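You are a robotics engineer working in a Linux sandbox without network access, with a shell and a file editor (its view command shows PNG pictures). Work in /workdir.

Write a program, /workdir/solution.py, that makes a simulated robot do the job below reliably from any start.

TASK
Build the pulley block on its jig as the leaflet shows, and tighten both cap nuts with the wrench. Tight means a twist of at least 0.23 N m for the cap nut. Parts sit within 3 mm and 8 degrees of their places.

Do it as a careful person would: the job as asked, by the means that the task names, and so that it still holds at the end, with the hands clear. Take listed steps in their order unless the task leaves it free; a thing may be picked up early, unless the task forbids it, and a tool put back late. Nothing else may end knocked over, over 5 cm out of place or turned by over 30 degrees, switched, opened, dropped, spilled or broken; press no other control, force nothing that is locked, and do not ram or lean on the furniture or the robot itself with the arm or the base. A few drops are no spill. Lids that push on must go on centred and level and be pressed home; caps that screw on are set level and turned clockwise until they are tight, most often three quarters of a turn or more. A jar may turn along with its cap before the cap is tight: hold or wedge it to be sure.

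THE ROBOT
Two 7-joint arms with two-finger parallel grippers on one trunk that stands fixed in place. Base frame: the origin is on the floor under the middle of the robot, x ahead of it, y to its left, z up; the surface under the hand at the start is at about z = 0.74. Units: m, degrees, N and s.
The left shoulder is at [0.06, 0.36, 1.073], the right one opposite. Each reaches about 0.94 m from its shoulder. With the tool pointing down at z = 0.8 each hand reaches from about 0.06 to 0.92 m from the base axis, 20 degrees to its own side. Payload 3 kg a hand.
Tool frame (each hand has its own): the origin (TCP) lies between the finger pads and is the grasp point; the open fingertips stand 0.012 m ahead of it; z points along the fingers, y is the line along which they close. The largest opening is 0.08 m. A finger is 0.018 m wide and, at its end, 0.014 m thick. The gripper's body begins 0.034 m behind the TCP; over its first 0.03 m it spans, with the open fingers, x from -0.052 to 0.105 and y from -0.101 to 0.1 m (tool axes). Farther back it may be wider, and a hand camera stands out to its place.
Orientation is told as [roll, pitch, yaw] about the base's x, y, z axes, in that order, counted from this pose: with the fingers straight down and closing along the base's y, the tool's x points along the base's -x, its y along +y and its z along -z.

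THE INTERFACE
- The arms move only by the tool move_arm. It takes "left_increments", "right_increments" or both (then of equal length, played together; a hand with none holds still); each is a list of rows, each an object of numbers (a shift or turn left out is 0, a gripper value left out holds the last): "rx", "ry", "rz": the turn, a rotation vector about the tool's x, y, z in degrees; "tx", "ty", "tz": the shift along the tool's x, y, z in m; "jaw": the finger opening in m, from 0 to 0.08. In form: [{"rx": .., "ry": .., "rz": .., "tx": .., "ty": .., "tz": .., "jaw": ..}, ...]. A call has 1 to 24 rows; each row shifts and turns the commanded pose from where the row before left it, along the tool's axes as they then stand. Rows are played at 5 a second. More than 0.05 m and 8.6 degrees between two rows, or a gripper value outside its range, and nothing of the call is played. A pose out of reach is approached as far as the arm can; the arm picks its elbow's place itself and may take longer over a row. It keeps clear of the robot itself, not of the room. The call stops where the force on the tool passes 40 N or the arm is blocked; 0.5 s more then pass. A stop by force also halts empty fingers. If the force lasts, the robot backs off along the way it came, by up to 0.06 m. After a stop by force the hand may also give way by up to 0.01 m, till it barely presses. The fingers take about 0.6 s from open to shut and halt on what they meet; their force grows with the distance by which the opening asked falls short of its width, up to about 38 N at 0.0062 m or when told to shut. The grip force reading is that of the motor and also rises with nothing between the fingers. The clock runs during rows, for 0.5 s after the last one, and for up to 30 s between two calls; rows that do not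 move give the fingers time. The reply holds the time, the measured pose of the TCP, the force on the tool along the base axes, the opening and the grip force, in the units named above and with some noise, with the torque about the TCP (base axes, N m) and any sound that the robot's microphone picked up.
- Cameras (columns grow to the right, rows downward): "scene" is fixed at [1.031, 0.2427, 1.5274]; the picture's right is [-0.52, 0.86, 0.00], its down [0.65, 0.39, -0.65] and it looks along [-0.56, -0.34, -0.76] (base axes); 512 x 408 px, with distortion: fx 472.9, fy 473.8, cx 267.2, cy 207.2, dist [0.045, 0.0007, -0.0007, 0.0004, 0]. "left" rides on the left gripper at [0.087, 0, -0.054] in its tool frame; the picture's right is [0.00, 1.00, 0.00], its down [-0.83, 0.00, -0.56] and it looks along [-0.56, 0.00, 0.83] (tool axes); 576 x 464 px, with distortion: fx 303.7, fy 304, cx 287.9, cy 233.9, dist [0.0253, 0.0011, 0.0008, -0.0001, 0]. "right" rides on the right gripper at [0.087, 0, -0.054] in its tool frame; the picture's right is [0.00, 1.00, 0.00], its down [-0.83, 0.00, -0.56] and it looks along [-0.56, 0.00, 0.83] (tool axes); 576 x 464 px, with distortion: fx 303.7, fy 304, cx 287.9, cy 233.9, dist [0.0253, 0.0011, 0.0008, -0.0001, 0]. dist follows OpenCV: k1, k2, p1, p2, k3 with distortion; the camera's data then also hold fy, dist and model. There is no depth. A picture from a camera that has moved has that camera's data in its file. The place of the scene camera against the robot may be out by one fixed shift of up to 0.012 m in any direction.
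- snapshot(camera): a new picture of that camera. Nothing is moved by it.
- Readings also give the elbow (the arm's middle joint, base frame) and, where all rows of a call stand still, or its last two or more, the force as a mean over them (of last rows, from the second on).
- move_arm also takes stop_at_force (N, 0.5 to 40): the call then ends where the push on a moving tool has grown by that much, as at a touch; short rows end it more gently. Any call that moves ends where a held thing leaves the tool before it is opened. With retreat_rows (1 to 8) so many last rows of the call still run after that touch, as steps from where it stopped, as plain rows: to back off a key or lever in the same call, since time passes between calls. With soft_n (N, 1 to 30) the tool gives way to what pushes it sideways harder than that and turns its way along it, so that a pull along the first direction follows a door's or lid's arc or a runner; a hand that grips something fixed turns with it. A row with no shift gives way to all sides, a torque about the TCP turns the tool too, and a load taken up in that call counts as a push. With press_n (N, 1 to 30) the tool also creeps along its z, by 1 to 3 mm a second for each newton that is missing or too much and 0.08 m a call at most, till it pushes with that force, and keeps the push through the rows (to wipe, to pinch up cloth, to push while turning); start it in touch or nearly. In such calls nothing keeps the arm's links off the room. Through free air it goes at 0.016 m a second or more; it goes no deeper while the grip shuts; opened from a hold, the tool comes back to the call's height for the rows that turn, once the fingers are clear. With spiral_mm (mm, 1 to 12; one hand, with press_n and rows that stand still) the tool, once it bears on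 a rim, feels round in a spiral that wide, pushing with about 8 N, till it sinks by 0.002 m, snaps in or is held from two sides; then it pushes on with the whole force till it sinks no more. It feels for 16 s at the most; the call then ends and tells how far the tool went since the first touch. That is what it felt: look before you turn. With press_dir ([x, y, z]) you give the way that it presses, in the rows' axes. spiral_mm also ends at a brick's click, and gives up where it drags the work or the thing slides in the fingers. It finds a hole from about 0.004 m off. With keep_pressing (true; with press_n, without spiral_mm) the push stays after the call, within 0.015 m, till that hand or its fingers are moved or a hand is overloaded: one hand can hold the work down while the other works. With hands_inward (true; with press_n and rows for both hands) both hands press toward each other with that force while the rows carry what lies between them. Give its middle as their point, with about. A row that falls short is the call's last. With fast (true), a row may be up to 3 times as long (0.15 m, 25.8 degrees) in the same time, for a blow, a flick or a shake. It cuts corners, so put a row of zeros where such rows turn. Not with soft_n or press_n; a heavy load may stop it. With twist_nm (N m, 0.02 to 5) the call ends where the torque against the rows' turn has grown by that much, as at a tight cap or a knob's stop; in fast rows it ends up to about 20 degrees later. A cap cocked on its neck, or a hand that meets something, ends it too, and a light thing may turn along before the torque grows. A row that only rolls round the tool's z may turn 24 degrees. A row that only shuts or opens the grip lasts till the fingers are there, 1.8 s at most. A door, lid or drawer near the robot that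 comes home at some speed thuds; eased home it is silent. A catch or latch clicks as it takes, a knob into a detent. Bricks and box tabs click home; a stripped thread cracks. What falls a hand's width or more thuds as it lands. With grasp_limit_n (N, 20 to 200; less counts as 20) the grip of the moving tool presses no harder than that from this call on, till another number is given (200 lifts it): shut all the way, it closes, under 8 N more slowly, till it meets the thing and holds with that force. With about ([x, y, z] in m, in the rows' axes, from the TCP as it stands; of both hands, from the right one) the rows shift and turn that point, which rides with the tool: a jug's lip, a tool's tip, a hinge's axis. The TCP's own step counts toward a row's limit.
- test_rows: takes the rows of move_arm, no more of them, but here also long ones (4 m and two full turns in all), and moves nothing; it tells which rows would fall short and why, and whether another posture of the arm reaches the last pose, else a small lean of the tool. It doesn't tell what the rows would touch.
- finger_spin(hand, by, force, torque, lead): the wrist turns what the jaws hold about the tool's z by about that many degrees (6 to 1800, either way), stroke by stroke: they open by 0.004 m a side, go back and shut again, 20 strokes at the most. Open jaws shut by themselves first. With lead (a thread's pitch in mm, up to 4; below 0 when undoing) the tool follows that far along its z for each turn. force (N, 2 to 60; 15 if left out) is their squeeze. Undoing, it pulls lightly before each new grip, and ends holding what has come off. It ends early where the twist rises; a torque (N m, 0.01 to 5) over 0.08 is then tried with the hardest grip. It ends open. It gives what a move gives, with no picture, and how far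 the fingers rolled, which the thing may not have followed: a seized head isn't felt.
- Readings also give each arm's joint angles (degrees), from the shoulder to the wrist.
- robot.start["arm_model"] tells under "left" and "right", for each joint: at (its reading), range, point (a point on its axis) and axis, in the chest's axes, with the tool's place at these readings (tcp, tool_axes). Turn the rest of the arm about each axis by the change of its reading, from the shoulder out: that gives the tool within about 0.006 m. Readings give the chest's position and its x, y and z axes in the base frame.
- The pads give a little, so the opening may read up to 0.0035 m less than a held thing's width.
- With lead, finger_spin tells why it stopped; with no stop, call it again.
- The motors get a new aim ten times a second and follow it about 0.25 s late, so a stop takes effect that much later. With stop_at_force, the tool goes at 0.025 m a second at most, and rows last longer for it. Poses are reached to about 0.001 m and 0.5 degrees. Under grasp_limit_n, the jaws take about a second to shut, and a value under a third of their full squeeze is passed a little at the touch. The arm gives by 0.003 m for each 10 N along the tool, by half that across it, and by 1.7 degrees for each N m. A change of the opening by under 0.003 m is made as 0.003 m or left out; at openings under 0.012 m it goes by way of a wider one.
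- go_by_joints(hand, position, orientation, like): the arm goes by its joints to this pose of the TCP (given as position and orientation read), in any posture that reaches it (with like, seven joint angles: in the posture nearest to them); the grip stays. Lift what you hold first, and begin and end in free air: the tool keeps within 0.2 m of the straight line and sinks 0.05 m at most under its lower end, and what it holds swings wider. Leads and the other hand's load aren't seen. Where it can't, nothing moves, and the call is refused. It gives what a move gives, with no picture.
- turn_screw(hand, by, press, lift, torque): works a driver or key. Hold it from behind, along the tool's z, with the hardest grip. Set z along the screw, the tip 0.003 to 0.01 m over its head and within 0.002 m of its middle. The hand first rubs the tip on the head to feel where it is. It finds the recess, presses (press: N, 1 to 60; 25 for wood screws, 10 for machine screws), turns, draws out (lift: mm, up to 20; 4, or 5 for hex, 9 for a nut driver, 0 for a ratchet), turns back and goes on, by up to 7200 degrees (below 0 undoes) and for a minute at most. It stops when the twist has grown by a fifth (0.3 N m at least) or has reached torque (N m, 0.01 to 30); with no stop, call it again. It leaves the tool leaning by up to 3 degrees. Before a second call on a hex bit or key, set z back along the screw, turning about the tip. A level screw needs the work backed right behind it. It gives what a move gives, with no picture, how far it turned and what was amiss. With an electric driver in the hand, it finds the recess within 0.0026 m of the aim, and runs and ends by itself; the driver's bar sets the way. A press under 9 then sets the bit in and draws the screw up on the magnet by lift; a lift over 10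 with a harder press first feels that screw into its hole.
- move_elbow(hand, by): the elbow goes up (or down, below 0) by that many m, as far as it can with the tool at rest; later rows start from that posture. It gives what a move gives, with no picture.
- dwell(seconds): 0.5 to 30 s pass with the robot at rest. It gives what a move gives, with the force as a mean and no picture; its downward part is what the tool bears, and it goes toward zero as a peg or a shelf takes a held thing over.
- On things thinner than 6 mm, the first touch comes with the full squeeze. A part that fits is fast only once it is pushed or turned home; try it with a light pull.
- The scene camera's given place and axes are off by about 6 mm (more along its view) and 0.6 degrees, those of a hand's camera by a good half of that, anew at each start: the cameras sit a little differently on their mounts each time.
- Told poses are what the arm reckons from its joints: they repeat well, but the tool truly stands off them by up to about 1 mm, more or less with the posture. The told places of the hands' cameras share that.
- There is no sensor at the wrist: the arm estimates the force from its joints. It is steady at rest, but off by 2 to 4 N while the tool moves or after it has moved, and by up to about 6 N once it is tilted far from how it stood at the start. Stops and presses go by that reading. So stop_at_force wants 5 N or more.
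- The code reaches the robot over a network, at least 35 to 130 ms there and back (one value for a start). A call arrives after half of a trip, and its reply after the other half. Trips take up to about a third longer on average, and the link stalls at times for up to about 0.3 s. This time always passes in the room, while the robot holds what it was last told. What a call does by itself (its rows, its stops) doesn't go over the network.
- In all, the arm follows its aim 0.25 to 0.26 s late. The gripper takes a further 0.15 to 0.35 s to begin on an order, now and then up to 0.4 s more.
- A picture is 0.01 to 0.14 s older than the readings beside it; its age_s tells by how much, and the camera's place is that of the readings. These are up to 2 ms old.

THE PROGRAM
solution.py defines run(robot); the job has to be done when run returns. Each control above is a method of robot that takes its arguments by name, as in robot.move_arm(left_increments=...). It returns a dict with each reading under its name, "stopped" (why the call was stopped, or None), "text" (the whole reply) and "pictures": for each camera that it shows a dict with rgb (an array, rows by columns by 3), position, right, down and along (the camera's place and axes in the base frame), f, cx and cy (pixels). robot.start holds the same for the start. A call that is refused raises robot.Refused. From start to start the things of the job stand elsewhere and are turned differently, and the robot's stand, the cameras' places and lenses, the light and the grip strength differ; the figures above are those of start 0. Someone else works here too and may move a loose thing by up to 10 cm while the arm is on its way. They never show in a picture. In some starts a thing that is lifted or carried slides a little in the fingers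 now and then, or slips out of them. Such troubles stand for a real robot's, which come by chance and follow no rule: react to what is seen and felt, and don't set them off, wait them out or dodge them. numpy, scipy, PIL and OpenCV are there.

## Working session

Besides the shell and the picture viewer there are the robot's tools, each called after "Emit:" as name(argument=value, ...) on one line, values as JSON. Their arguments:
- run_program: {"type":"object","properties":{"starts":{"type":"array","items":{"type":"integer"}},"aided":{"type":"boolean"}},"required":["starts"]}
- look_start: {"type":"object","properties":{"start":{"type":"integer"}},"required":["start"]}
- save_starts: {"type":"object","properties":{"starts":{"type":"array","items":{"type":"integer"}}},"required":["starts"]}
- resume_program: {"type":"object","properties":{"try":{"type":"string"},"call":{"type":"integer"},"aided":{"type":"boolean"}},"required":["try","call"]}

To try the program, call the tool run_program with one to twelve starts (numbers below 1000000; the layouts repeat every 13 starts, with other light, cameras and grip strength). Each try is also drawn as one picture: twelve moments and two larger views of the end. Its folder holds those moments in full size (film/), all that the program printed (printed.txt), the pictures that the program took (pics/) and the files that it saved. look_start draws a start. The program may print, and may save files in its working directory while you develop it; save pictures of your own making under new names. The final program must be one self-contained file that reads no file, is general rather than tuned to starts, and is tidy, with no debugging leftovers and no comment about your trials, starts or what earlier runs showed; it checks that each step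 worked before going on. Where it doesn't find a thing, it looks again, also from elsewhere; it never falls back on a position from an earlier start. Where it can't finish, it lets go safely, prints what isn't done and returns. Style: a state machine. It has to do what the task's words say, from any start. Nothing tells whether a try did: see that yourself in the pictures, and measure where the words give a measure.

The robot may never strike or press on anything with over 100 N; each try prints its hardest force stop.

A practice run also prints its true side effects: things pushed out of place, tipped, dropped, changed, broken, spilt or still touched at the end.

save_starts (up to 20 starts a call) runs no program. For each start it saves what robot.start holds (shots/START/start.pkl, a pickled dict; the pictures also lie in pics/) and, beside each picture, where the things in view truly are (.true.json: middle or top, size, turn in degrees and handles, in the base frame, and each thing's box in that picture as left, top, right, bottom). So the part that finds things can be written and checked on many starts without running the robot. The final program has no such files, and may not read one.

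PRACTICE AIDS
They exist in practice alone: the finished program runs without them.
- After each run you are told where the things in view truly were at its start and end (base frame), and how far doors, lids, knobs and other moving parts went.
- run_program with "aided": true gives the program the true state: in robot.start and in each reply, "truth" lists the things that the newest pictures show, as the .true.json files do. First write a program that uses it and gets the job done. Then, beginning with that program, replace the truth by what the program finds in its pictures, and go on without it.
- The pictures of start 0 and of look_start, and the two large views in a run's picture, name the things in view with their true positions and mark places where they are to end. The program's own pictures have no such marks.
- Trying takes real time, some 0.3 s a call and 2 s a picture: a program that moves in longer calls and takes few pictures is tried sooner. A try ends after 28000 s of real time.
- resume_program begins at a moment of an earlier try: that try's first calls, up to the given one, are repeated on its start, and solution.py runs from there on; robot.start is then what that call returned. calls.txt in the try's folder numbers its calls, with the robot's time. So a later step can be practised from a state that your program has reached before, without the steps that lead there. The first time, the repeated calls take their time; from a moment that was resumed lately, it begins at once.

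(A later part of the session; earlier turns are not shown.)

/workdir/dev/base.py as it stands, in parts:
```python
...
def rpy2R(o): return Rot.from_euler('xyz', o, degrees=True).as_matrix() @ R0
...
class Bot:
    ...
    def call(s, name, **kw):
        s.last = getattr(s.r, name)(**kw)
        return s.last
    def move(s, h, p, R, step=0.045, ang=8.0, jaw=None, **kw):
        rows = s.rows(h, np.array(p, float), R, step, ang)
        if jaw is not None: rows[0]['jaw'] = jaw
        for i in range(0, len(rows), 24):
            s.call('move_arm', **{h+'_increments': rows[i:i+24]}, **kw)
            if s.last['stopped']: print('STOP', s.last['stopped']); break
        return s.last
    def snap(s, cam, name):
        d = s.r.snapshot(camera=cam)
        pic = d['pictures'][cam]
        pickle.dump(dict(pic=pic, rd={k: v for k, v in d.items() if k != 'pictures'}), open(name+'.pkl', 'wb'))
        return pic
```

View /workdir/runs/002_start0/film.png

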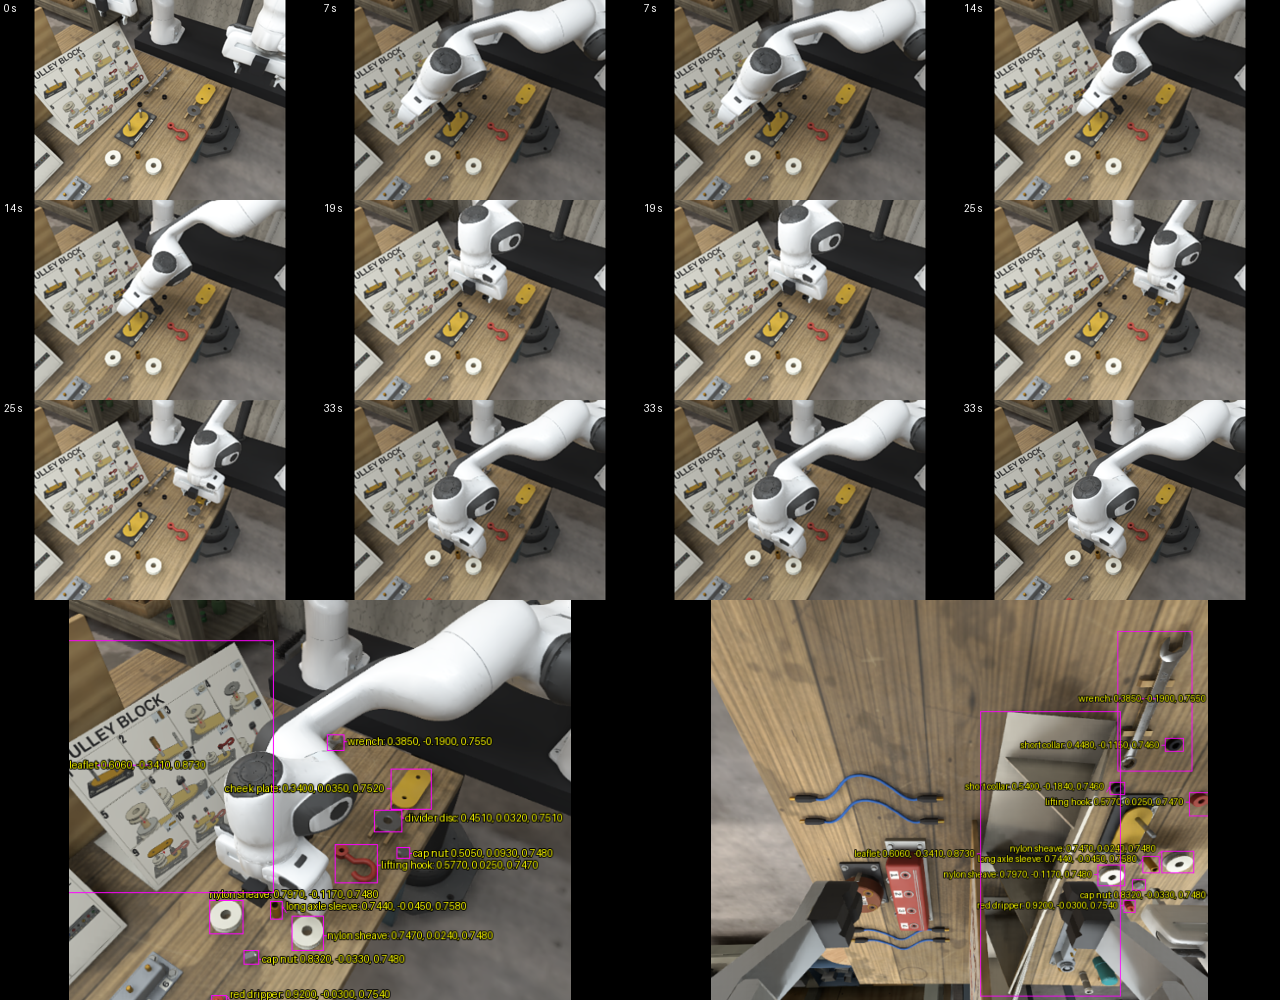

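```bash
cd /workdir/runs/003_start0; python3 -c "
import pickle,cv2,numpy as np
def L(n): return pickle.load(open(n+'.pkl','rb'))['pic']['rgb'][::-1,::-1,::-1]
cv2.imwrite('/tmp/b.png',np.vstack([np.hstack([L('hand%d'%i) for i in (0,2,5)]),np.hstack([L('near%d'%i) for i in (0,1,2)])]))
cv2.imwrite('/tmp/c.png',np.vstack([cv2.resize(L('jaw%d'%i)[:170],None,fx=2.5,fy=2.5,interpolation=cv2.INTER_CUBIC) for i in (0,2,4)]))
"
```

```text
(no output)
```

View /tmp/b.png

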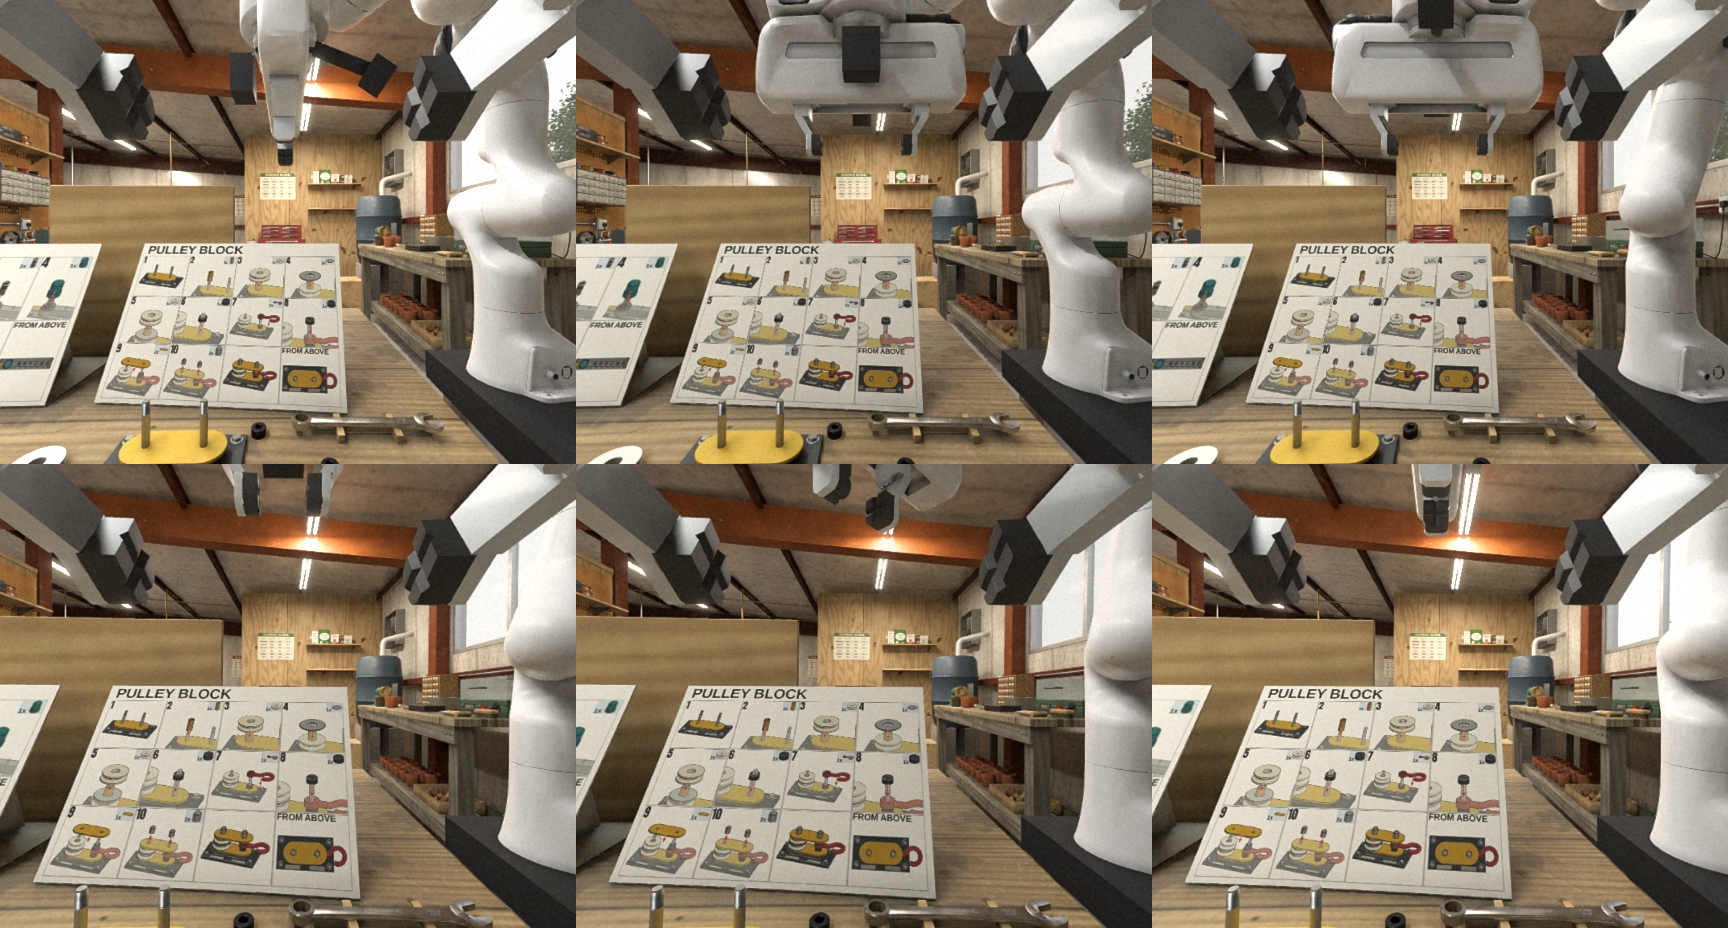

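View /tmp/c.png

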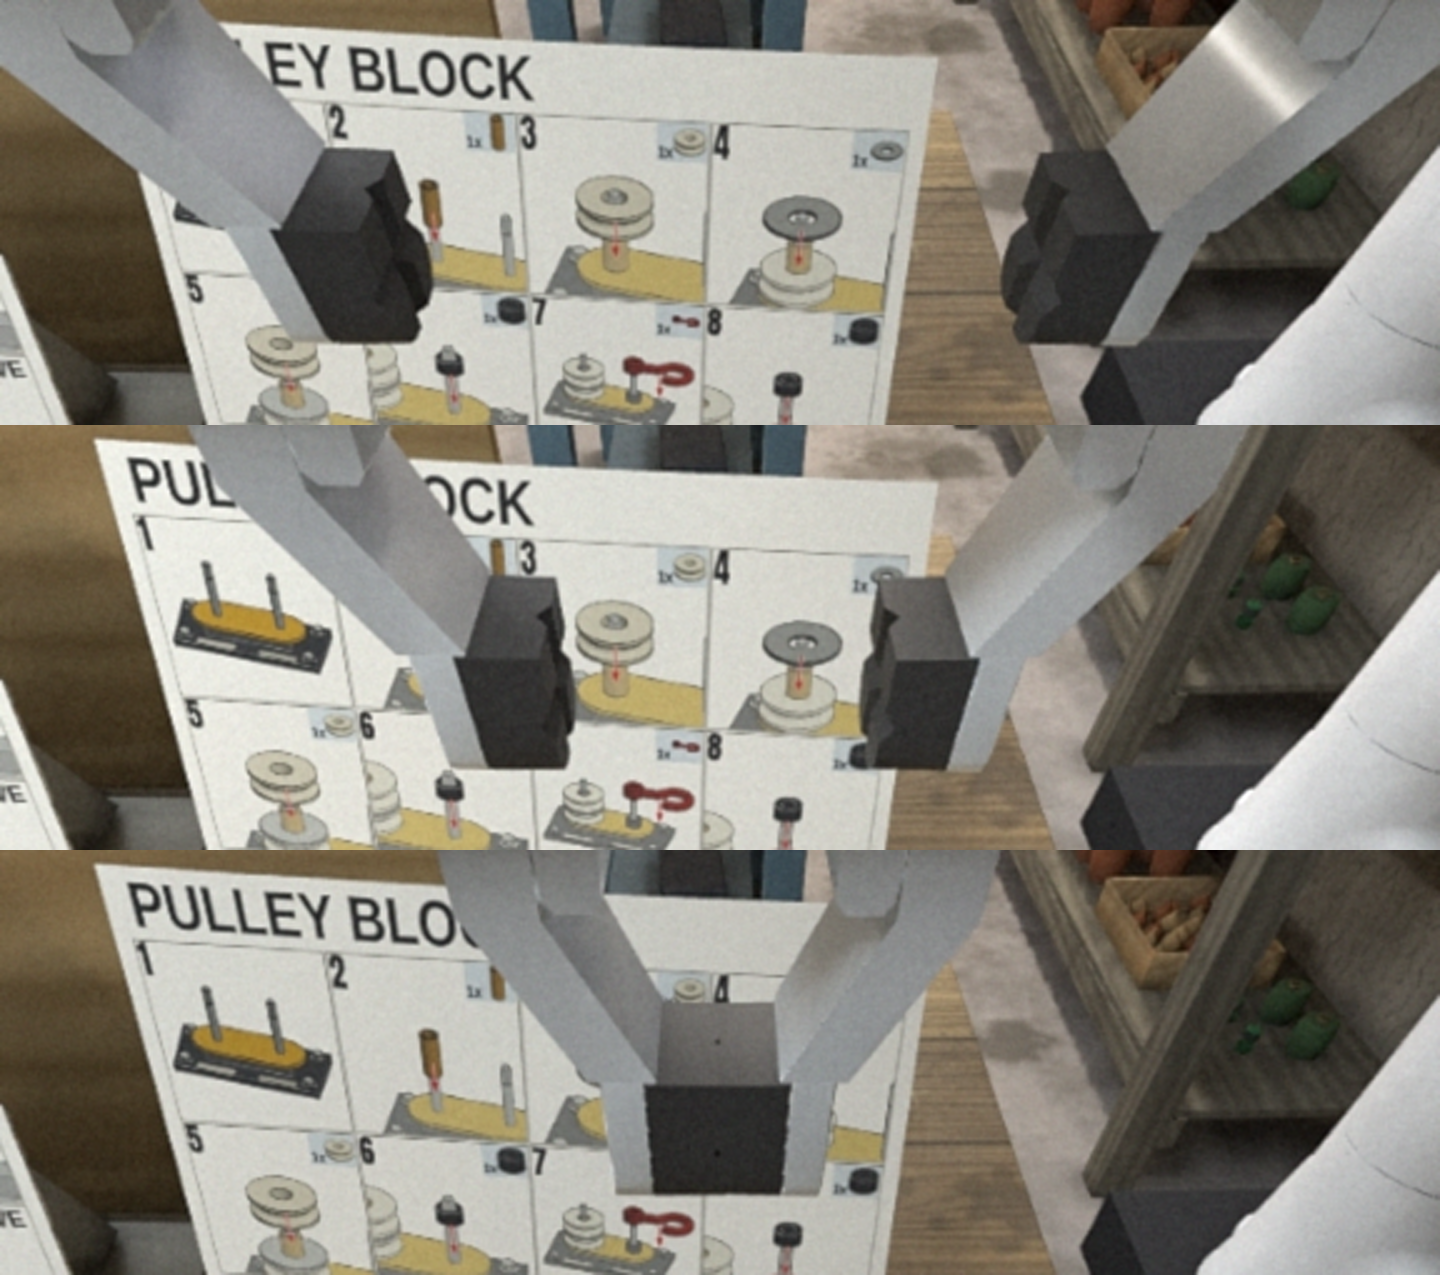

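```bash
cd /workdir; cat > dev/e3.py <<'EOF'
def run(robot):
    b = Bot(robot)
    def show(tag):
        l=b.last; print(tag, l['time_s'], l['left_position'], l['left_orientation'], l['left_wrist_force'], l['left_ft_torque'], l['left_width'], l['stopped'])
    b.move('right', [0.35,-0.5,1.15], rpy2R([0,0,0]))
    b.move('left', [0.64,0.03,0.85], rpy2R([0,0,0])); show('move')
    for i in range(3): b.call('dwell', seconds=0.5); show('dwell')
    for i in range(2): b.call('move_arm', left_increments=[{}]); show('zero')
    for i in range(3): b.call('move_arm', left_increments=[dict(tx=0.045),dict(tx=-0.045)]); show('back and forth')
    b.call('dwell', seconds=0.5); show('dwell')
    for i in range(3): b.call('move_arm', left_increments=[dict(tx=0.0003)]); show('small')
    b.call('move_arm', left_increments=[dict(tx=0.045)]); show('fwd')
    b.call('move_arm', left_increments=[dict(tx=-0.045),{},{}]); show('back')
    b.move('left', [0.66,0.04,0.77], rpy2R([0,0,0]), jaw=0.02); show('low')
    b.call('dwell', seconds=0.5); show('dwell')
    b.call('move_arm', left_increments=[dict(tz=0.002)]*15, stop_at_force=6); show('touch'); print(b.last['text'][:400])
    for i in range(2): b.call('dwell', seconds=0.5); show('dwell')
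    for i in range(5): b.call('move_arm', left_increments=[dict(tz=-0.0005),{},{},{}]); show('up')
    b.move('left', [0.66,0.04,0.9], rpy2R([0,0,0]), jaw=0.08)
    k=0
    def S(p,o):
        nonlocal k
        b.move('left', p, rpy2R(o)); b.call('dwell', seconds=0.5); b.snap('left', f'v{k:02d}'); show(f'v{k}'); k+=1
    for yaw in (0,-45,-90,-135,-180): S([0.63,-0.12,0.87],[0,0,yaw])
    for yaw in (-90,0,60): S([0.63,-0.11,0.95],[0,0,yaw])
    for yaw in (60,0,-90,-180): S([0.575,0.03,0.81],[0,0,yaw])
    for yaw in (-180,-90,0): S([0.505,0.09,0.79],[0,0,yaw])
    for yaw in (0,-90,-180): S([0.44,0.03,0.81],[0,0,yaw])
    for yaw in (-180,-90,0): S([0.34,0.03,0.83],[0,0,yaw])
    for yaw in (0,-90): S([0.448,-0.115,0.80],[0,0,yaw])
    for x in (0.47,0.38,0.30): S([x,-0.19,0.82],[0,0,-90])
    S([0.30,-0.17,0.84],[0,0,-170])
    S([0.38,-0.15,0.9],[0,0,-170])
    S([0.38,-0.15,0.9],[0,0,0])
    S([0.74,-0.01,0.9],[0,0,0])
    for yaw in (0,-90,-170): S([0.74,-0.01,0.82],[0,0,yaw])
    S([0.6,-0.05,1.0],[0,0,-90])
    S([0.45,-0.15,1.08],[0,0,-90])
    S([0.45,-0.25,1.1],[0,0,-40])
EOF
cat dev/base.py dev/e3.py > solution.py
```

```text
(no output)
```

Emit:
run_program(starts=[0], aided=true)

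```text
start 0: the program ran to its end; ended at 156 s after 135 calls; force stops 0; side effects: none; picture: runs/004_start0/film.png
truly, at the start (base frame, m): long axle sleeve middle [0.744, -0.045, 0.758], turned -119.0 degrees; nylon sheave middle [0.797, -0.117, 0.748], turned 146.0 degrees; short collar middle [0.448, -0.115, 0.746], turned 88.0 degrees; nylon sheave middle [0.747, 0.024, 0.748], turned -42.0 degrees; short collar middle [0.54, -0.184, 0.746], turned -81.0 degrees; divider disc middle [0.451, 0.032, 0.751], turned -180.0 degrees; cheek plate middle [0.34, 0.035, 0.752], turned 180.0 degrees; lifting hook middle [0.577, 0.025, 0.747], turned 79.0 degrees; cap nut middle [0.505, 0.093, 0.748], turned -44.0 degrees; cap nut middle [0.832, -0.033, 0.748], turned 145.0 degrees; leaflet middle [0.606, -0.341, 0.873], turned 175.0 degrees; wrench middle [0.385, -0.19, 0.755], turned -180.0 degrees; ignition lead boot middle [0.565, -0.563, 0.747], turned 180.0 degrees; ignition lead boot middle [0.625, -0.563, 0.747], turned 180.0 degrees
truly, at the end (base frame, m): long axle sleeve middle [0.744, -0.045, 0.758], turned -119.0 degrees; nylon sheave middle [0.797, -0.117, 0.748], turned 146.0 degrees; short collar middle [0.448, -0.115, 0.746], turned 88.0 degrees; nylon sheave middle [0.747, 0.024, 0.748], turned -42.0 degrees; short collar middle [0.54, -0.184, 0.746], turned -81.0 degrees; divider disc middle [0.451, 0.032, 0.751], turned -180.0 degrees; cheek plate middle [0.34, 0.035, 0.752], turned 180.0 degrees; lifting hook middle [0.577, 0.025, 0.747], turned 79.0 degrees; cap nut middle [0.505, 0.093, 0.748], turned -44.0 degrees; cap nut middle [0.832, -0.033, 0.748], turned 145.0 degrees; leaflet middle [0.606, -0.341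, 0.873], turned 175.0 degrees; wrench middle [0.385, -0.19, 0.755], turned -180.0 degrees
[0.5755, 0.0304, 0.81] [0.2, -0.1, 179.8] [0.6, -1.0, -0.6] [-0.04, 0.21, -0.11] 0.08 None
v12 76.1 [0.5049, 0.0894, 0.7899] [0.1, -0.1, 179.8] [0.5, -0.6, -0.1] [0.02, 0.03, -0.04] 0.08 None
v13 80.3 [0.5046, 0.0898, 0.7893] [0.0, -0.2, -89.9] [0.1, 0.0, 1.1] [0.01, 0.18, 0.1] 0.08 None
v14 84.4 [0.5048, 0.0897, 0.7913] [0.2, -0.1, 0.1] [0.3, -1.3, -0.8] [0.02, 0.1, -0.09] 0.08 None
v15 86.8 [0.4398, 0.03, 0.8095] [0.2, -0.1, 0.1] [1.3, -0.9, -0.3] [0.1, 0.19, 0.04] 0.08 None
v16 90.9 [0.4398, 0.0304, 0.8099] [-0.2, -0.1, -90.1] [-0.1, -1.2, 0.5] [0.02, 0.12, -0.06] 0.08 None
v17 95.2 [0.4396, 0.0297, 0.8097] [0.2, 0.1, -180.0] [0.8, -0.1, -0.3] [0.06, 0.15, 0.25] 0.08 None
v18 97.6 [0.3405, 0.0305, 0.8299] [0.1, 0.1, -179.9] [0.9, -1.3, -1.1] [0.23, 0.2, -0.11] 0.08 None
v19 101.7 [0.3395, 0.0302, 0.8295] [-0.1, -0.2, -90.4] [0.0, -1.3, 0.4] [0.21, 0.18, 0.04] 0.08 None
v20 105.8 [0.3396, 0.0297, 0.8298] [0.3, -0.2, 0.1] [-0.1, -0.6, 0.4] [0.14, 0.11, -0.06] 0.08 None
v21 108.6 [0.4482, -0.1141, 0.7996] [-0.1, 0.2, 0.1] [0.3, -0.2, 0.7] [0.02, 0.17, -0.05] 0.08 None
v22 112.7 [0.4477, -0.1156, 0.7994] [0.4, 0.1, -89.8] [0.5, -1.5, 0.1] [0.09, 0.32, 0.04] 0.08 None
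v23 115.0 [0.4697, -0.1904, 0.8206] [-0.4, 0.0, -90.3] [0.1, -0.5, -0.7] [0.14, 0.17, -0.04] 0.08 None
v24 117.3 [0.3804, -0.1899, 0.8196] [0.1, 0.1, -90.1] [0.8, -0.8, 0.3] [0.28, 0.32, -0.04] 0.08 None
v25 119.4 [0.3002, -0.1896, 0.8198] [0.0, 0.0, -89.9] [1.1, -1.3, 0.9] [0.05, 0.09, -0.13] 0.08 None
v26 123.4 [0.3, -0.1711, 0.8396] [0.2, 0.0, -169.7] [0.2, -0.2, -0.6] [-0.13, 0.06, -0.07] 0.08 None
v27 125.7 [0.3795, -0.1503, 0.8994] [-0.2, 0.0, -170.2] [1.2, -0.7, 0.5] [0.12, 0.31, 0.17] 0.08 None
v28 131.9 [0.3801, -0.1499, 0.8996] [-0.1, 0.1, 0.1] [-0.3, 0.8, -1.0] [-0.09, 0.11, 0.0] 0.08 None
v29 135.4 [0.7393, -0.0101, 0.9007] [0.1, 0.0, 0.0] [-1.5, -0.6, 0.0] [0.09, 0.1, -0.21] 0.08 None
v30 137.6 [0.741, -0.0104, 0.8202] [0.1, 0.0, 0.0] [-0.4, 0.0, -0.7] [-0.15, 0.14, 0.15] 0.08 None
v31 141.7 [0.7396, -0.0094, 0.8202] [0.2, 0.0, -90.2] [-0.7, -0.5, -0.3] [-0.03, -0.2, -0.18] 0.08 None
v32 145.6 [0.74, -0.0102, 0.8198] [0.0, 0.0, -169.9] [0.0, -0.9, 0.8] [0.07, 0.12, -0.17] 0.08 None
v33 149.3 [0.6001, -0.0497, 1.0005] [0.0, -0.2, -90.0] [1.0, -0.4, -0.4] [0.18, 0.08, -0.09] 0.08 None
v34 152.8 [0.4512, -0.1506, 1.0805] [-0.1, 0.2, -89.9] [-0.7, -0.4, 0.5] [0.08, -0.1, -0.04] 0.08 None
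v35 156.1 [0.4503, -0.2494, 1.1] [-0.2, 0.1, -40.0] [0.3, 0.2, -0.7] [0.11, 0.25, -0.08] 0.08 None
```

```bash
cd /workdir/runs/004_start0; head -48 printed.txt | cut -c1-200; python3 -c "
import pickle,cv2,numpy as np
def L(n): return cv2.resize(pickle.load(open(n+'.pkl','rb'))['pic']['rgb'][::-1,::-1,::-1],None,fx=.5,fy=.5,interpolation=cv2.INTER_AREA)
cv2.imwrite('/tmp/b.png',np.vstack([np.hstack([L('v%02d'%(6*j+i)) for i in range(6)]) for j in range(6)]))
"
```

```text
move 4.0 [0.64, 0.0307, 0.8509] [0.0, 0.2, 0.1] [-0.9, -1.3, 0.1] [0.14, -0.08, 0.05] 0.08 None
dwell 5.0 [0.6398, 0.0304, 0.8501] [-0.1, 0.1, 0.0] [0.5, -1.4, -0.8] [0.17, 0.07, 0.06] 0.08 None
dwell 6.1 [0.6398, 0.0304, 0.8501] [-0.1, 0.1, 0.0] [0.4, -1.3, -0.8] [0.16, 0.06, 0.07] 0.08 None
dwell 7.2 [0.6398, 0.0304, 0.8501] [-0.1, 0.1, 0.0] [0.4, -1.3, -0.9] [0.16, 0.07, 0.06] 0.08 None
zero 8.0 [0.6398, 0.0304, 0.8501] [-0.1, 0.1, 0.0] [0.4, -1.4, -0.9] [0.18, 0.06, 0.07] 0.08 None
zero 8.7 [0.6398, 0.0304, 0.8501] [-0.1, 0.1, 0.0] [0.4, -1.3, -0.8] [0.17, 0.07, 0.07] 0.08 None
back and forth 9.9 [0.6394, 0.0303, 0.8498] [0.0, 0.2, 0.0] [0.3, -1.4, 0.0] [0.12, 0.16, -0.22] 0.08 None
back and forth 11.0 [0.6397, 0.0306, 0.8499] [0.0, 0.1, 0.0] [-0.3, 0.5, -1.3] [0.03, -0.03, -0.05] 0.08 None
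back and forth 12.0 [0.6401, 0.0295, 0.8516] [-0.1, 0.1, 0.0] [0.2, -0.9, -0.4] [0.0, 0.12, 0.14] 0.08 None
dwell 13.1 [0.6398, 0.0307, 0.85] [-0.1, 0.1, 0.0] [-0.4, -1.1, -0.8] [0.07, 0.0, 0.21] 0.08 None
small 13.8 [0.6398, 0.0307, 0.85] [-0.1, 0.1, 0.0] [-0.4, -1.0, -0.8] [0.06, 0.0, 0.21] 0.08 None
small 14.6 [0.6398, 0.0307, 0.85] [-0.1, 0.1, 0.0] [-0.3, -1.1, -0.8] [0.08, 0.0, 0.2] 0.08 None
small 15.4 [0.6391, 0.03, 0.8502] [-0.1, 0.1, 0.0] [0.2, -0.4, -0.7] [0.06, 0.06, 0.2] 0.08 None
fwd 16.2 [0.5946, 0.0316, 0.8498] [-0.1, -0.1, 0.1] [0.0, -0.6, -0.4] [0.01, -0.12, -0.06] 0.08 None
back 17.4 [0.639, 0.0309, 0.8501] [0.0, 0.1, 0.0] [-0.1, -1.2, -1.7] [0.16, 0.07, -0.01] 0.08 None
low 18.8 [0.6603, 0.0396, 0.7706] [-0.1, 0.0, 0.0] [-1.0, -0.2, 0.2] [-0.06, 0.07, 0.07] 0.0196 None
dwell 19.9 [0.6603, 0.0396, 0.7706] [-0.1, 0.0, 0.0] [-0.9, -0.2, 0.1] [-0.06, 0.08, 0.07] 0.0196 None
touch 22.9 [0.6598, 0.0395, 0.7522] [-0.1, 0.0, 0.0] [1.5, 1.1, -0.5] [-0.19, 0.2, -0.11] 0.0196 stopped in row 12 (left hand): the force on the tool changed by as much as was asked; the commanded pos
time_s: 22.9
left_position: [0.6598, 0.0395, 0.7522]
left_orientation: [-0.1, 0.0, 0.0]
left_wrist_force: [1.5, 1.1, -0.5]
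left_ft_torque: [-0.19, 0.2, -0.11]
left_width: 0.0196
left_grasp_force: 0.1
left_joint angles: [21.7, 49.9, 7.1, 93.1, -8.8, 37.6, 33.3]
left_elbow: [0.33, 0.2422, 1.2139]
right_position: [0.3498, -0.5, 1.1502]
right_orientation: [0.0, 0.0, 0.0]
right_wrist_force: [0.5, 0.8, 
dwell 24.0 [0.6599, 0.0396, 0.7522] [-0.1, 0.0, 0.0] [1.5, 1.0, -0.6] [-0.18, 0.2, -0.11] 0.0196 None
dwell 25.0 [0.6599, 0.0396, 0.7522] [-0.1, 0.0, 0.0] [1.6, 1.0, -0.5] [-0.18, 0.2, -0.11] 0.0196 None
up 26.4 [0.6599, 0.0396, 0.7522] [-0.1, 0.0, 0.0] [1.5, 1.0, -0.4] [-0.18, 0.2, -0.11] 0.0196 None
up 27.8 [0.6601, 0.0393, 0.7533] [-0.1, 0.0, 0.0] [0.6, -0.3, -0.8] [-0.05, 0.11, -0.12] 0.0196 None
up 29.2 [0.6601, 0.0393, 0.7533] [-0.1, 0.0, 0.0] [0.6, -0.2, -0.9] [-0.05, 0.11, -0.12] 0.0196 None
up 30.6 [0.66, 0.0394, 0.7541] [-0.1, 0.0, 0.0] [0.2, -0.4, -0.5] [0.0, -0.02, -0.16] 0.0196 None
up 31.9 [0.66, 0.0394, 0.7541] [-0.1, 0.0, 0.0] [0.1, -0.3, -0.5] [-0.01, -0.03, -0.16] 0.0196 None
v0 35.8 [0.6299, -0.1199, 0.8691] [0.2, -0.1, 0.1] [-1.1, 0.2, -0.5] [-0.15, -0.06, 0.03] 0.08 None
v1 38.7 [0.6309, -0.1203, 0.8701] [-0.2, 0.0, -45.3] [-0.1, -2.8, -0.5] [0.45, 0.11, 0.03] 0.08 None
v2 41.7 [0.6294, -0.1203, 0.8705] [0.0, 0.0, -89.8] [0.2, -1.2, -0.1] [0.09, 0.09, 0.04] 0.08 None
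v3 44.6 [0.6301, -0.1199, 0.8695] [0.2, 0.2, -135.2] [0.4, -1.0, -0.1] [0.08, 0.03, -0.01] 0.08 None
v4 47.6 [0.6302, -0.1194, 0.8701] [0.2, -0.1, 179.9] [-0.6, -0.1, -0.6] [-0.09, -0.17, -0.05] 0.08 None
v5 51.7 [0.6303, -0.1099, 0.9504] [0.0, 0.0, -89.8] [0.4, -1.0, -0.5] [0.15, 0.2, -0.16] 0.08 None
v6 55.9 [0.6305, -0.1099, 0.9508] [0.2, 0.2, -0.2] [0.3, -0.8, -0.9] [0.11, -0.01, -0.06] 0.08 None
v7 59.2 [0.6296, -0.1107, 0.9499] [0.0, 0.1, 60.3] [-1.4, -0.1, -0.5] [-0.02, -0.11, 0.1] 0.08 None
v8 62.0 [0.5755, 0.0303, 0.8101] [-0.1, 0.0, 60.2] [-0.6, -1.1, 0.1] [0.09, 0.16, -0.13] 0.08 None
v9 65.3 [0.5743, 0.0301, 0.81] [0.0, -0.3, 0.0] [-0.6, -1.6, -0.8] [0.23, -0.09, -0.16] 0.08 None
v10 69.6 [0.5757, 0.0298, 0.8095] [-0.2, 0.3, -90.0] [0.1, 0.1, -0.7] [-0.1, 0.05, -0.01] 0.08 None
```

View /tmp/b.png

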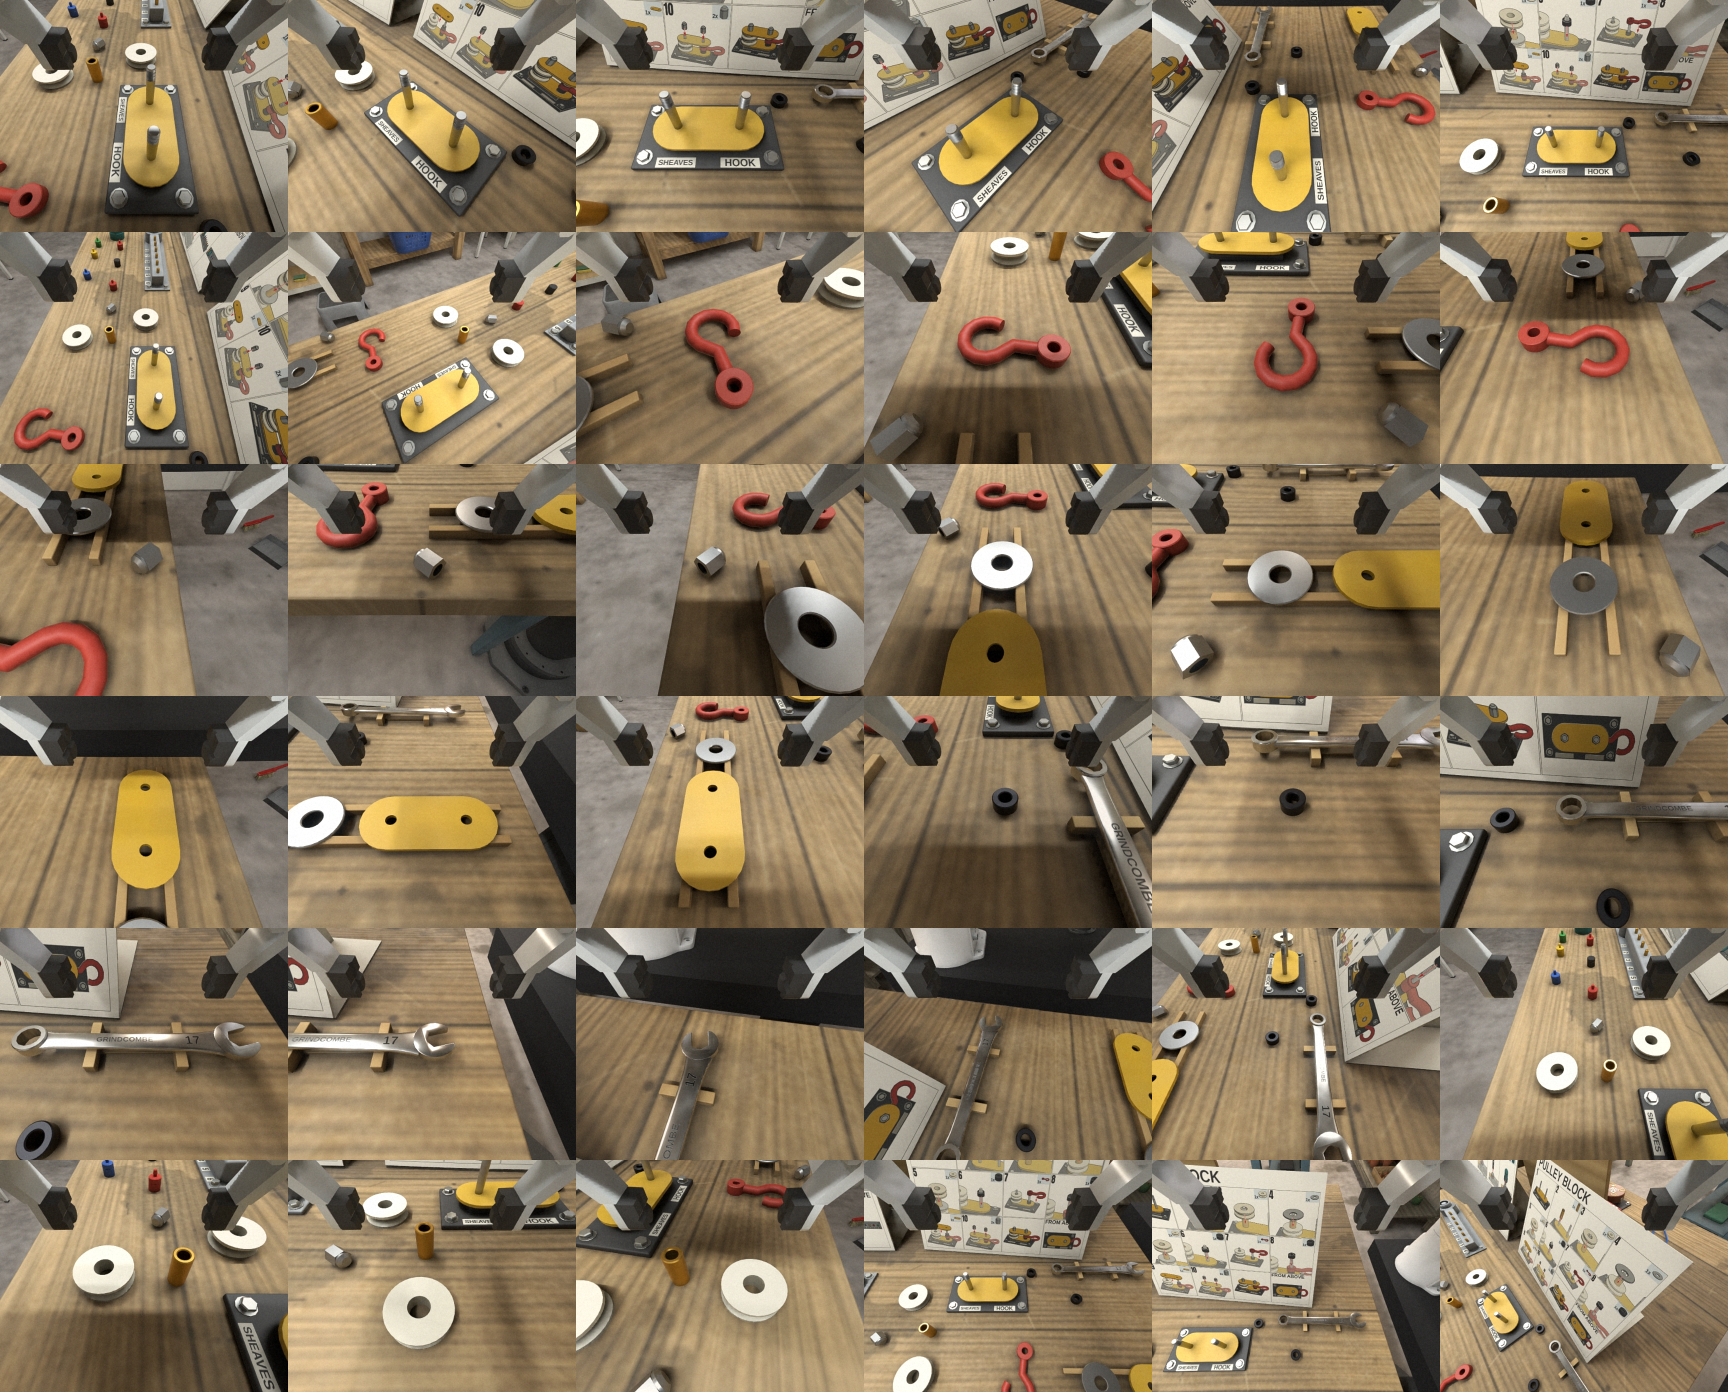

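```bash
cd /workdir/runs/004_start0; grep touch printed.txt; python3 -c "
import pickle,cv2,numpy as np
def L(n,x0,x1,y0,y1,f): return cv2.resize(pickle.load(open(n+'.pkl','rb'))['pic']['rgb'][::-1,::-1,::-1][y0:y1,x0:x1],None,fx=f,fy=f,interpolation=cv2.INTER_CUBIC)
a=np.hstack([L('v13',230,330,150,250,4),L('v14',220,320,150,250,4),L('v16',30,130,330,430,4),L('v17',420,520,330,430,4)])
b=np.hstack([L('v23',190,290,170,270,4),L('v24',10,110,170,270,4),L('v28',280,380,130,230,4),L('v24',420,520,170,270,4)])
c=np.hstack([L('v02',120,220,100,200,4),L('v03',280,380,70,170,4),L('v04',200,300,260,360,4),L('v30',320,420,160,260,4)])
cv2.imwrite('/tmp/b.png',np.vstack([a,b,c]))
"
```

```text
touch 22.9 [0.6598, 0.0395, 0.7522] [-0.1, 0.0, 0.0] [1.5, 1.1, -0.5] [-0.19, 0.2, -0.11] 0.0196 stopped in row 12 (left hand): the force on the tool changed by as much as was asked; the commanded pose now lies on the row's line, as far along as the tool got
```

View /tmp/b.png

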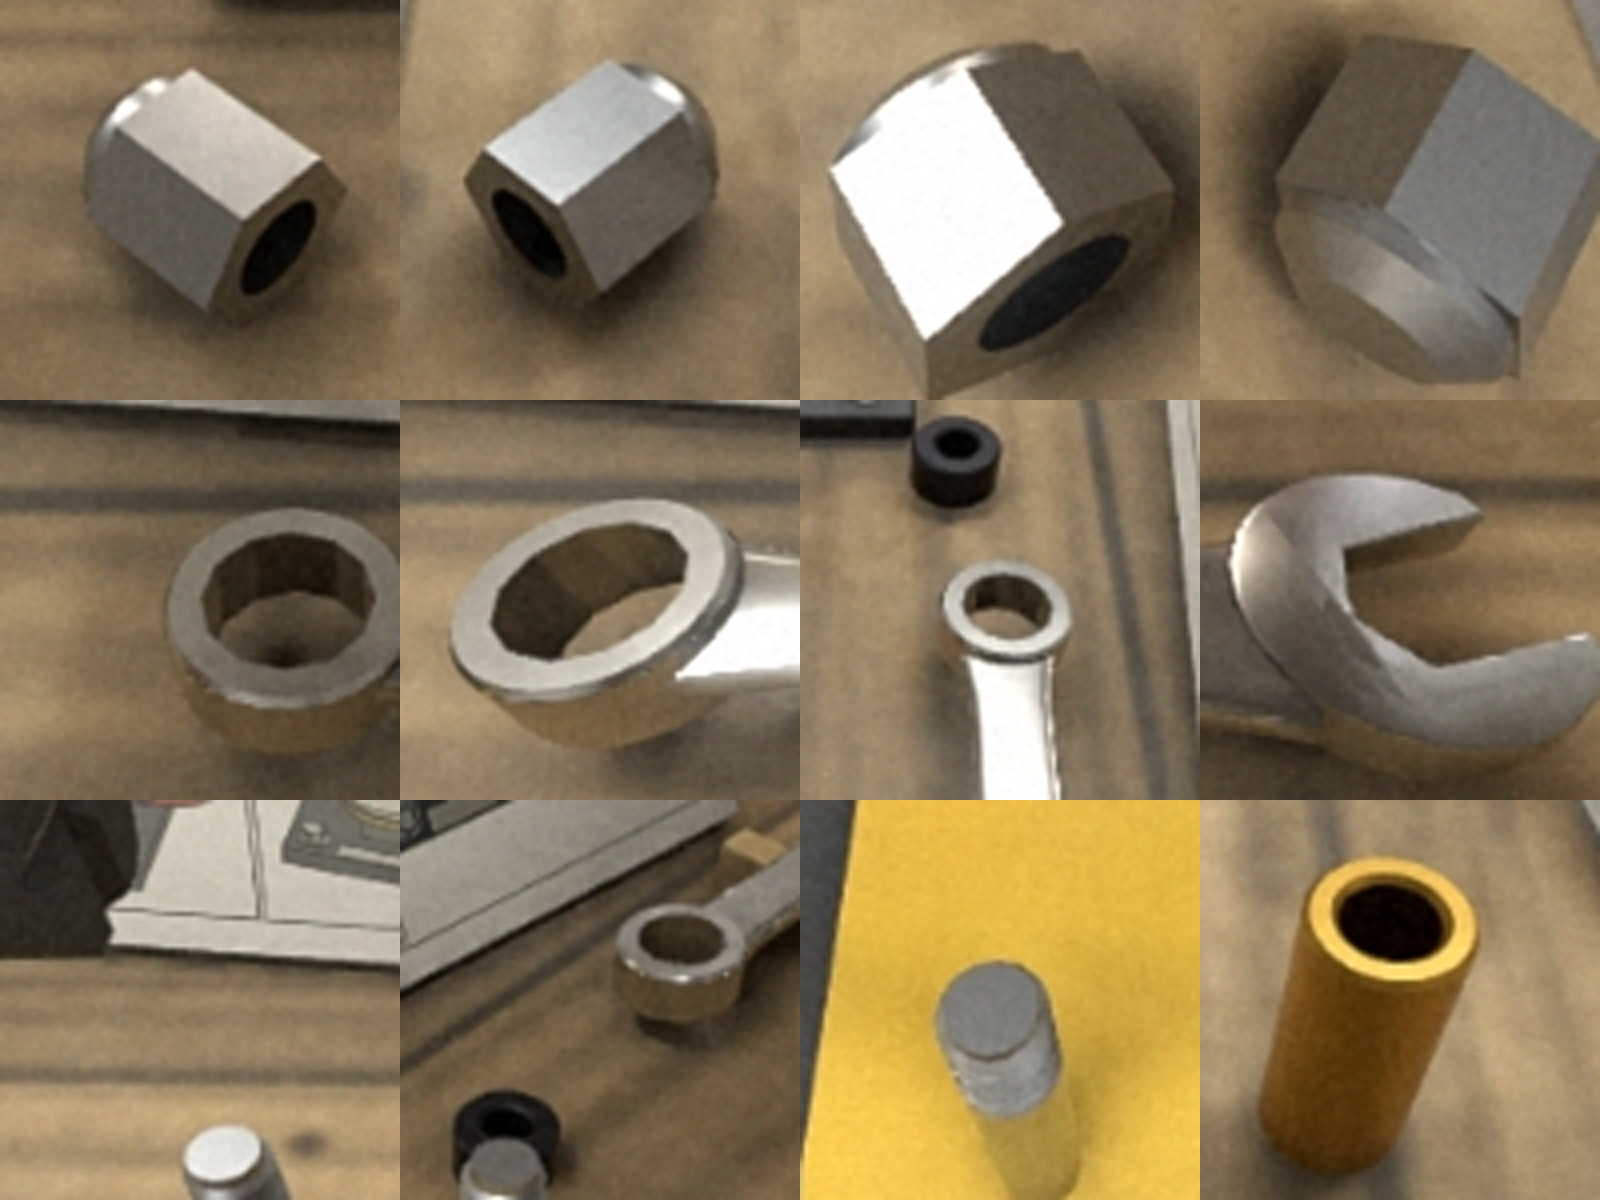

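```bash
cd /workdir; cat > dev/ba.py <<'EOF'
import pickle, cv2, numpy as np, sys, glob, itertools
from scipy.optimize import least_squares
from scipy.spatial.transform import Rotation as Rot
def load(f):
    p=pickle.load(open(f,'rb'))['pic']; 
    p['R']=Rot.from_matrix(np.column_stack([p['right'],p['down'],p['along']])).as_matrix()
    p['K']=np.array([[p['f'],0,p['cx']],[0,p['fy'],p['cy']],[0,0,1]])
    return p
def feats(p):
    g=cv2.cvtColor(p['rgb'],cv2.COLOR_RGB2GRAY)
    m=np.full(g.shape,255,np.uint8); m[315:,:200]=0; m[315:,380:]=0
    k,d=cv2.SIFT_create(3000,contrastThreshold=0.015,enable_precise_upscale=True).detectAndCompute(g,m)
    u=cv2.undistortPoints(np.array([x.pt for x in k]).reshape(-1,1,2),p['K'],p['dist']).reshape(-1,2)
    return np.c_[u,np.ones(len(u))],d
V=[load(f) for f in sorted(glob.glob(sys.argv[1]+'/v*.pkl'))]
F=[feats(p) for p in V]
M=[]
for i,j in itertools.combinations(range(len(V)),2):
    if np.linalg.norm(V[i]['position']-V[j]['position'])>0.25: continue
    ms=cv2.BFMatcher().knnMatch(F[i][1],F[j][1],k=2)
    ms=[a for a,b in ms if a.distance<0.72*b.distance]
    for m in ms: M.append((i,j,*F[i][0][m.queryIdx],*F[j][0][m.trainIdx]))
M=np.array(M); I=M[:,0].astype(int); J=M[:,1].astype(int); a=M[:,2:5]; b=M[:,5:8]
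Rs=np.array([p['R'] for p in V]); Cs=np.array([p['position'] for p in V])
def res(x,full=False):
    R=Rs@Rot.from_rotvec(x[3:6]).as_matrix(); C=Cs+Rs@x[:3]
    if len(x)>6:
        e=x[6:].reshape(-1,6); C=C+e[:,:3]; R=Rot.from_rotvec(e[:,3:]).as_matrix()@R
    da=np.einsum('nij,nj->ni',R[I],a); db=np.einsum('nij,nj->ni',R[J],b)
    n=np.cross(da,db); t=C[J]-C[I]
    nn=(n*n).sum(1)
    s=(np.cross(t,db)*n).sum(1)/nn; u=(np.cross(t,da)*n).sum(1)/nn
    r=(t*n).sum(1)/np.sqrt(nn)/np.hypot(s,u)*304
    if full: return r,C[I]+da*s[:,None],s
    return r
r,P,s=res(np.zeros(6),True)
ok=(abs(r)<15)&(s>0.05)&(s<0.5)&(P[:,2]>0.72)
I,J,a,b=I[ok],J[ok],a[ok],b[ok]
x=np.zeros(6)
for sc in (4,1.5,0.5): x=least_squares(res,x,loss='cauchy',f_scale=sc,x_scale=0.001).x
r,P,s=res(x,True); g=abs(r)<1.5
print(len(r),g.sum(),'t mm',x[:3]*1000,'deg',np.degrees(x[3:]),'med',np.median(abs(r[g])))
T=np.column_stack([[0,1,0],[-0.827,0,-0.562],[-0.562,0,0.827]]); print('in tool',T@x[:3]*1000)
print(np.histogram(P[g,2],np.arange(0.734,0.765,0.001)))
np.save(sys.argv[1]+'/calib.npy',x)
f=lambda y: np.r_[res(y),(y[6:].reshape(-1,6)/[.0005,.0005,.0005,.001,.001,.001]).ravel()*0.4]
I,J,a,b=I[g],J[g],a[g],b[g]
y=least_squares(f,np.r_[x,np.zeros(6*len(V))],loss='soft_l1',f_scale=0.5,x_scale=0.001,max_nfev=15).x
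print('t mm',y[:3]*1000,'deg',np.degrees(y[3:6]),np.median(abs(res(y)))); print(np.round(y[6:].reshape(-1,6)*1000,2).std(0))
EOF
python3 dev/ba.py runs/004_start0
```

```text
5670 4930 t mm [-2.50726975 -1.21521795 15.26033166] deg [-0.15532641 -0.16737767  0.0057502 ] med 0.24949289705393374
in tool [-7.57132115 -2.50726975 13.30324677]
(array([170,  95,  56,  54,  52, 122, 432, 143,  51,  41,  24,  27,  37,
        37,  18,  18,  16,  10,  21,  11,  16,  15,  20,  17,  12,  12,
        37,  43,  15,  19,  27]), array([0.734, 0.735, 0.736, 0.737, 0.738, 0.739, 0.74 , 0.741, 0.742,
       0.743, 0.744, 0.745, 0.746, 0.747, 0.748, 0.749, 0.75 , 0.751,
       0.752, 0.753, 0.754, 0.755, 0.756, 0.757, 0.758, 0.759, 0.76 ,
       0.761, 0.762, 0.763, 0.764, 0.765]))
t mm [-2.32536649  3.22291787  8.87260628] deg [-0.11284674 -0.20933594 -0.01430209] 0.2101349443708821
[0.16409027 0.14060139 0.20652979 0.48724495 0.4041134  0.55041959]
```

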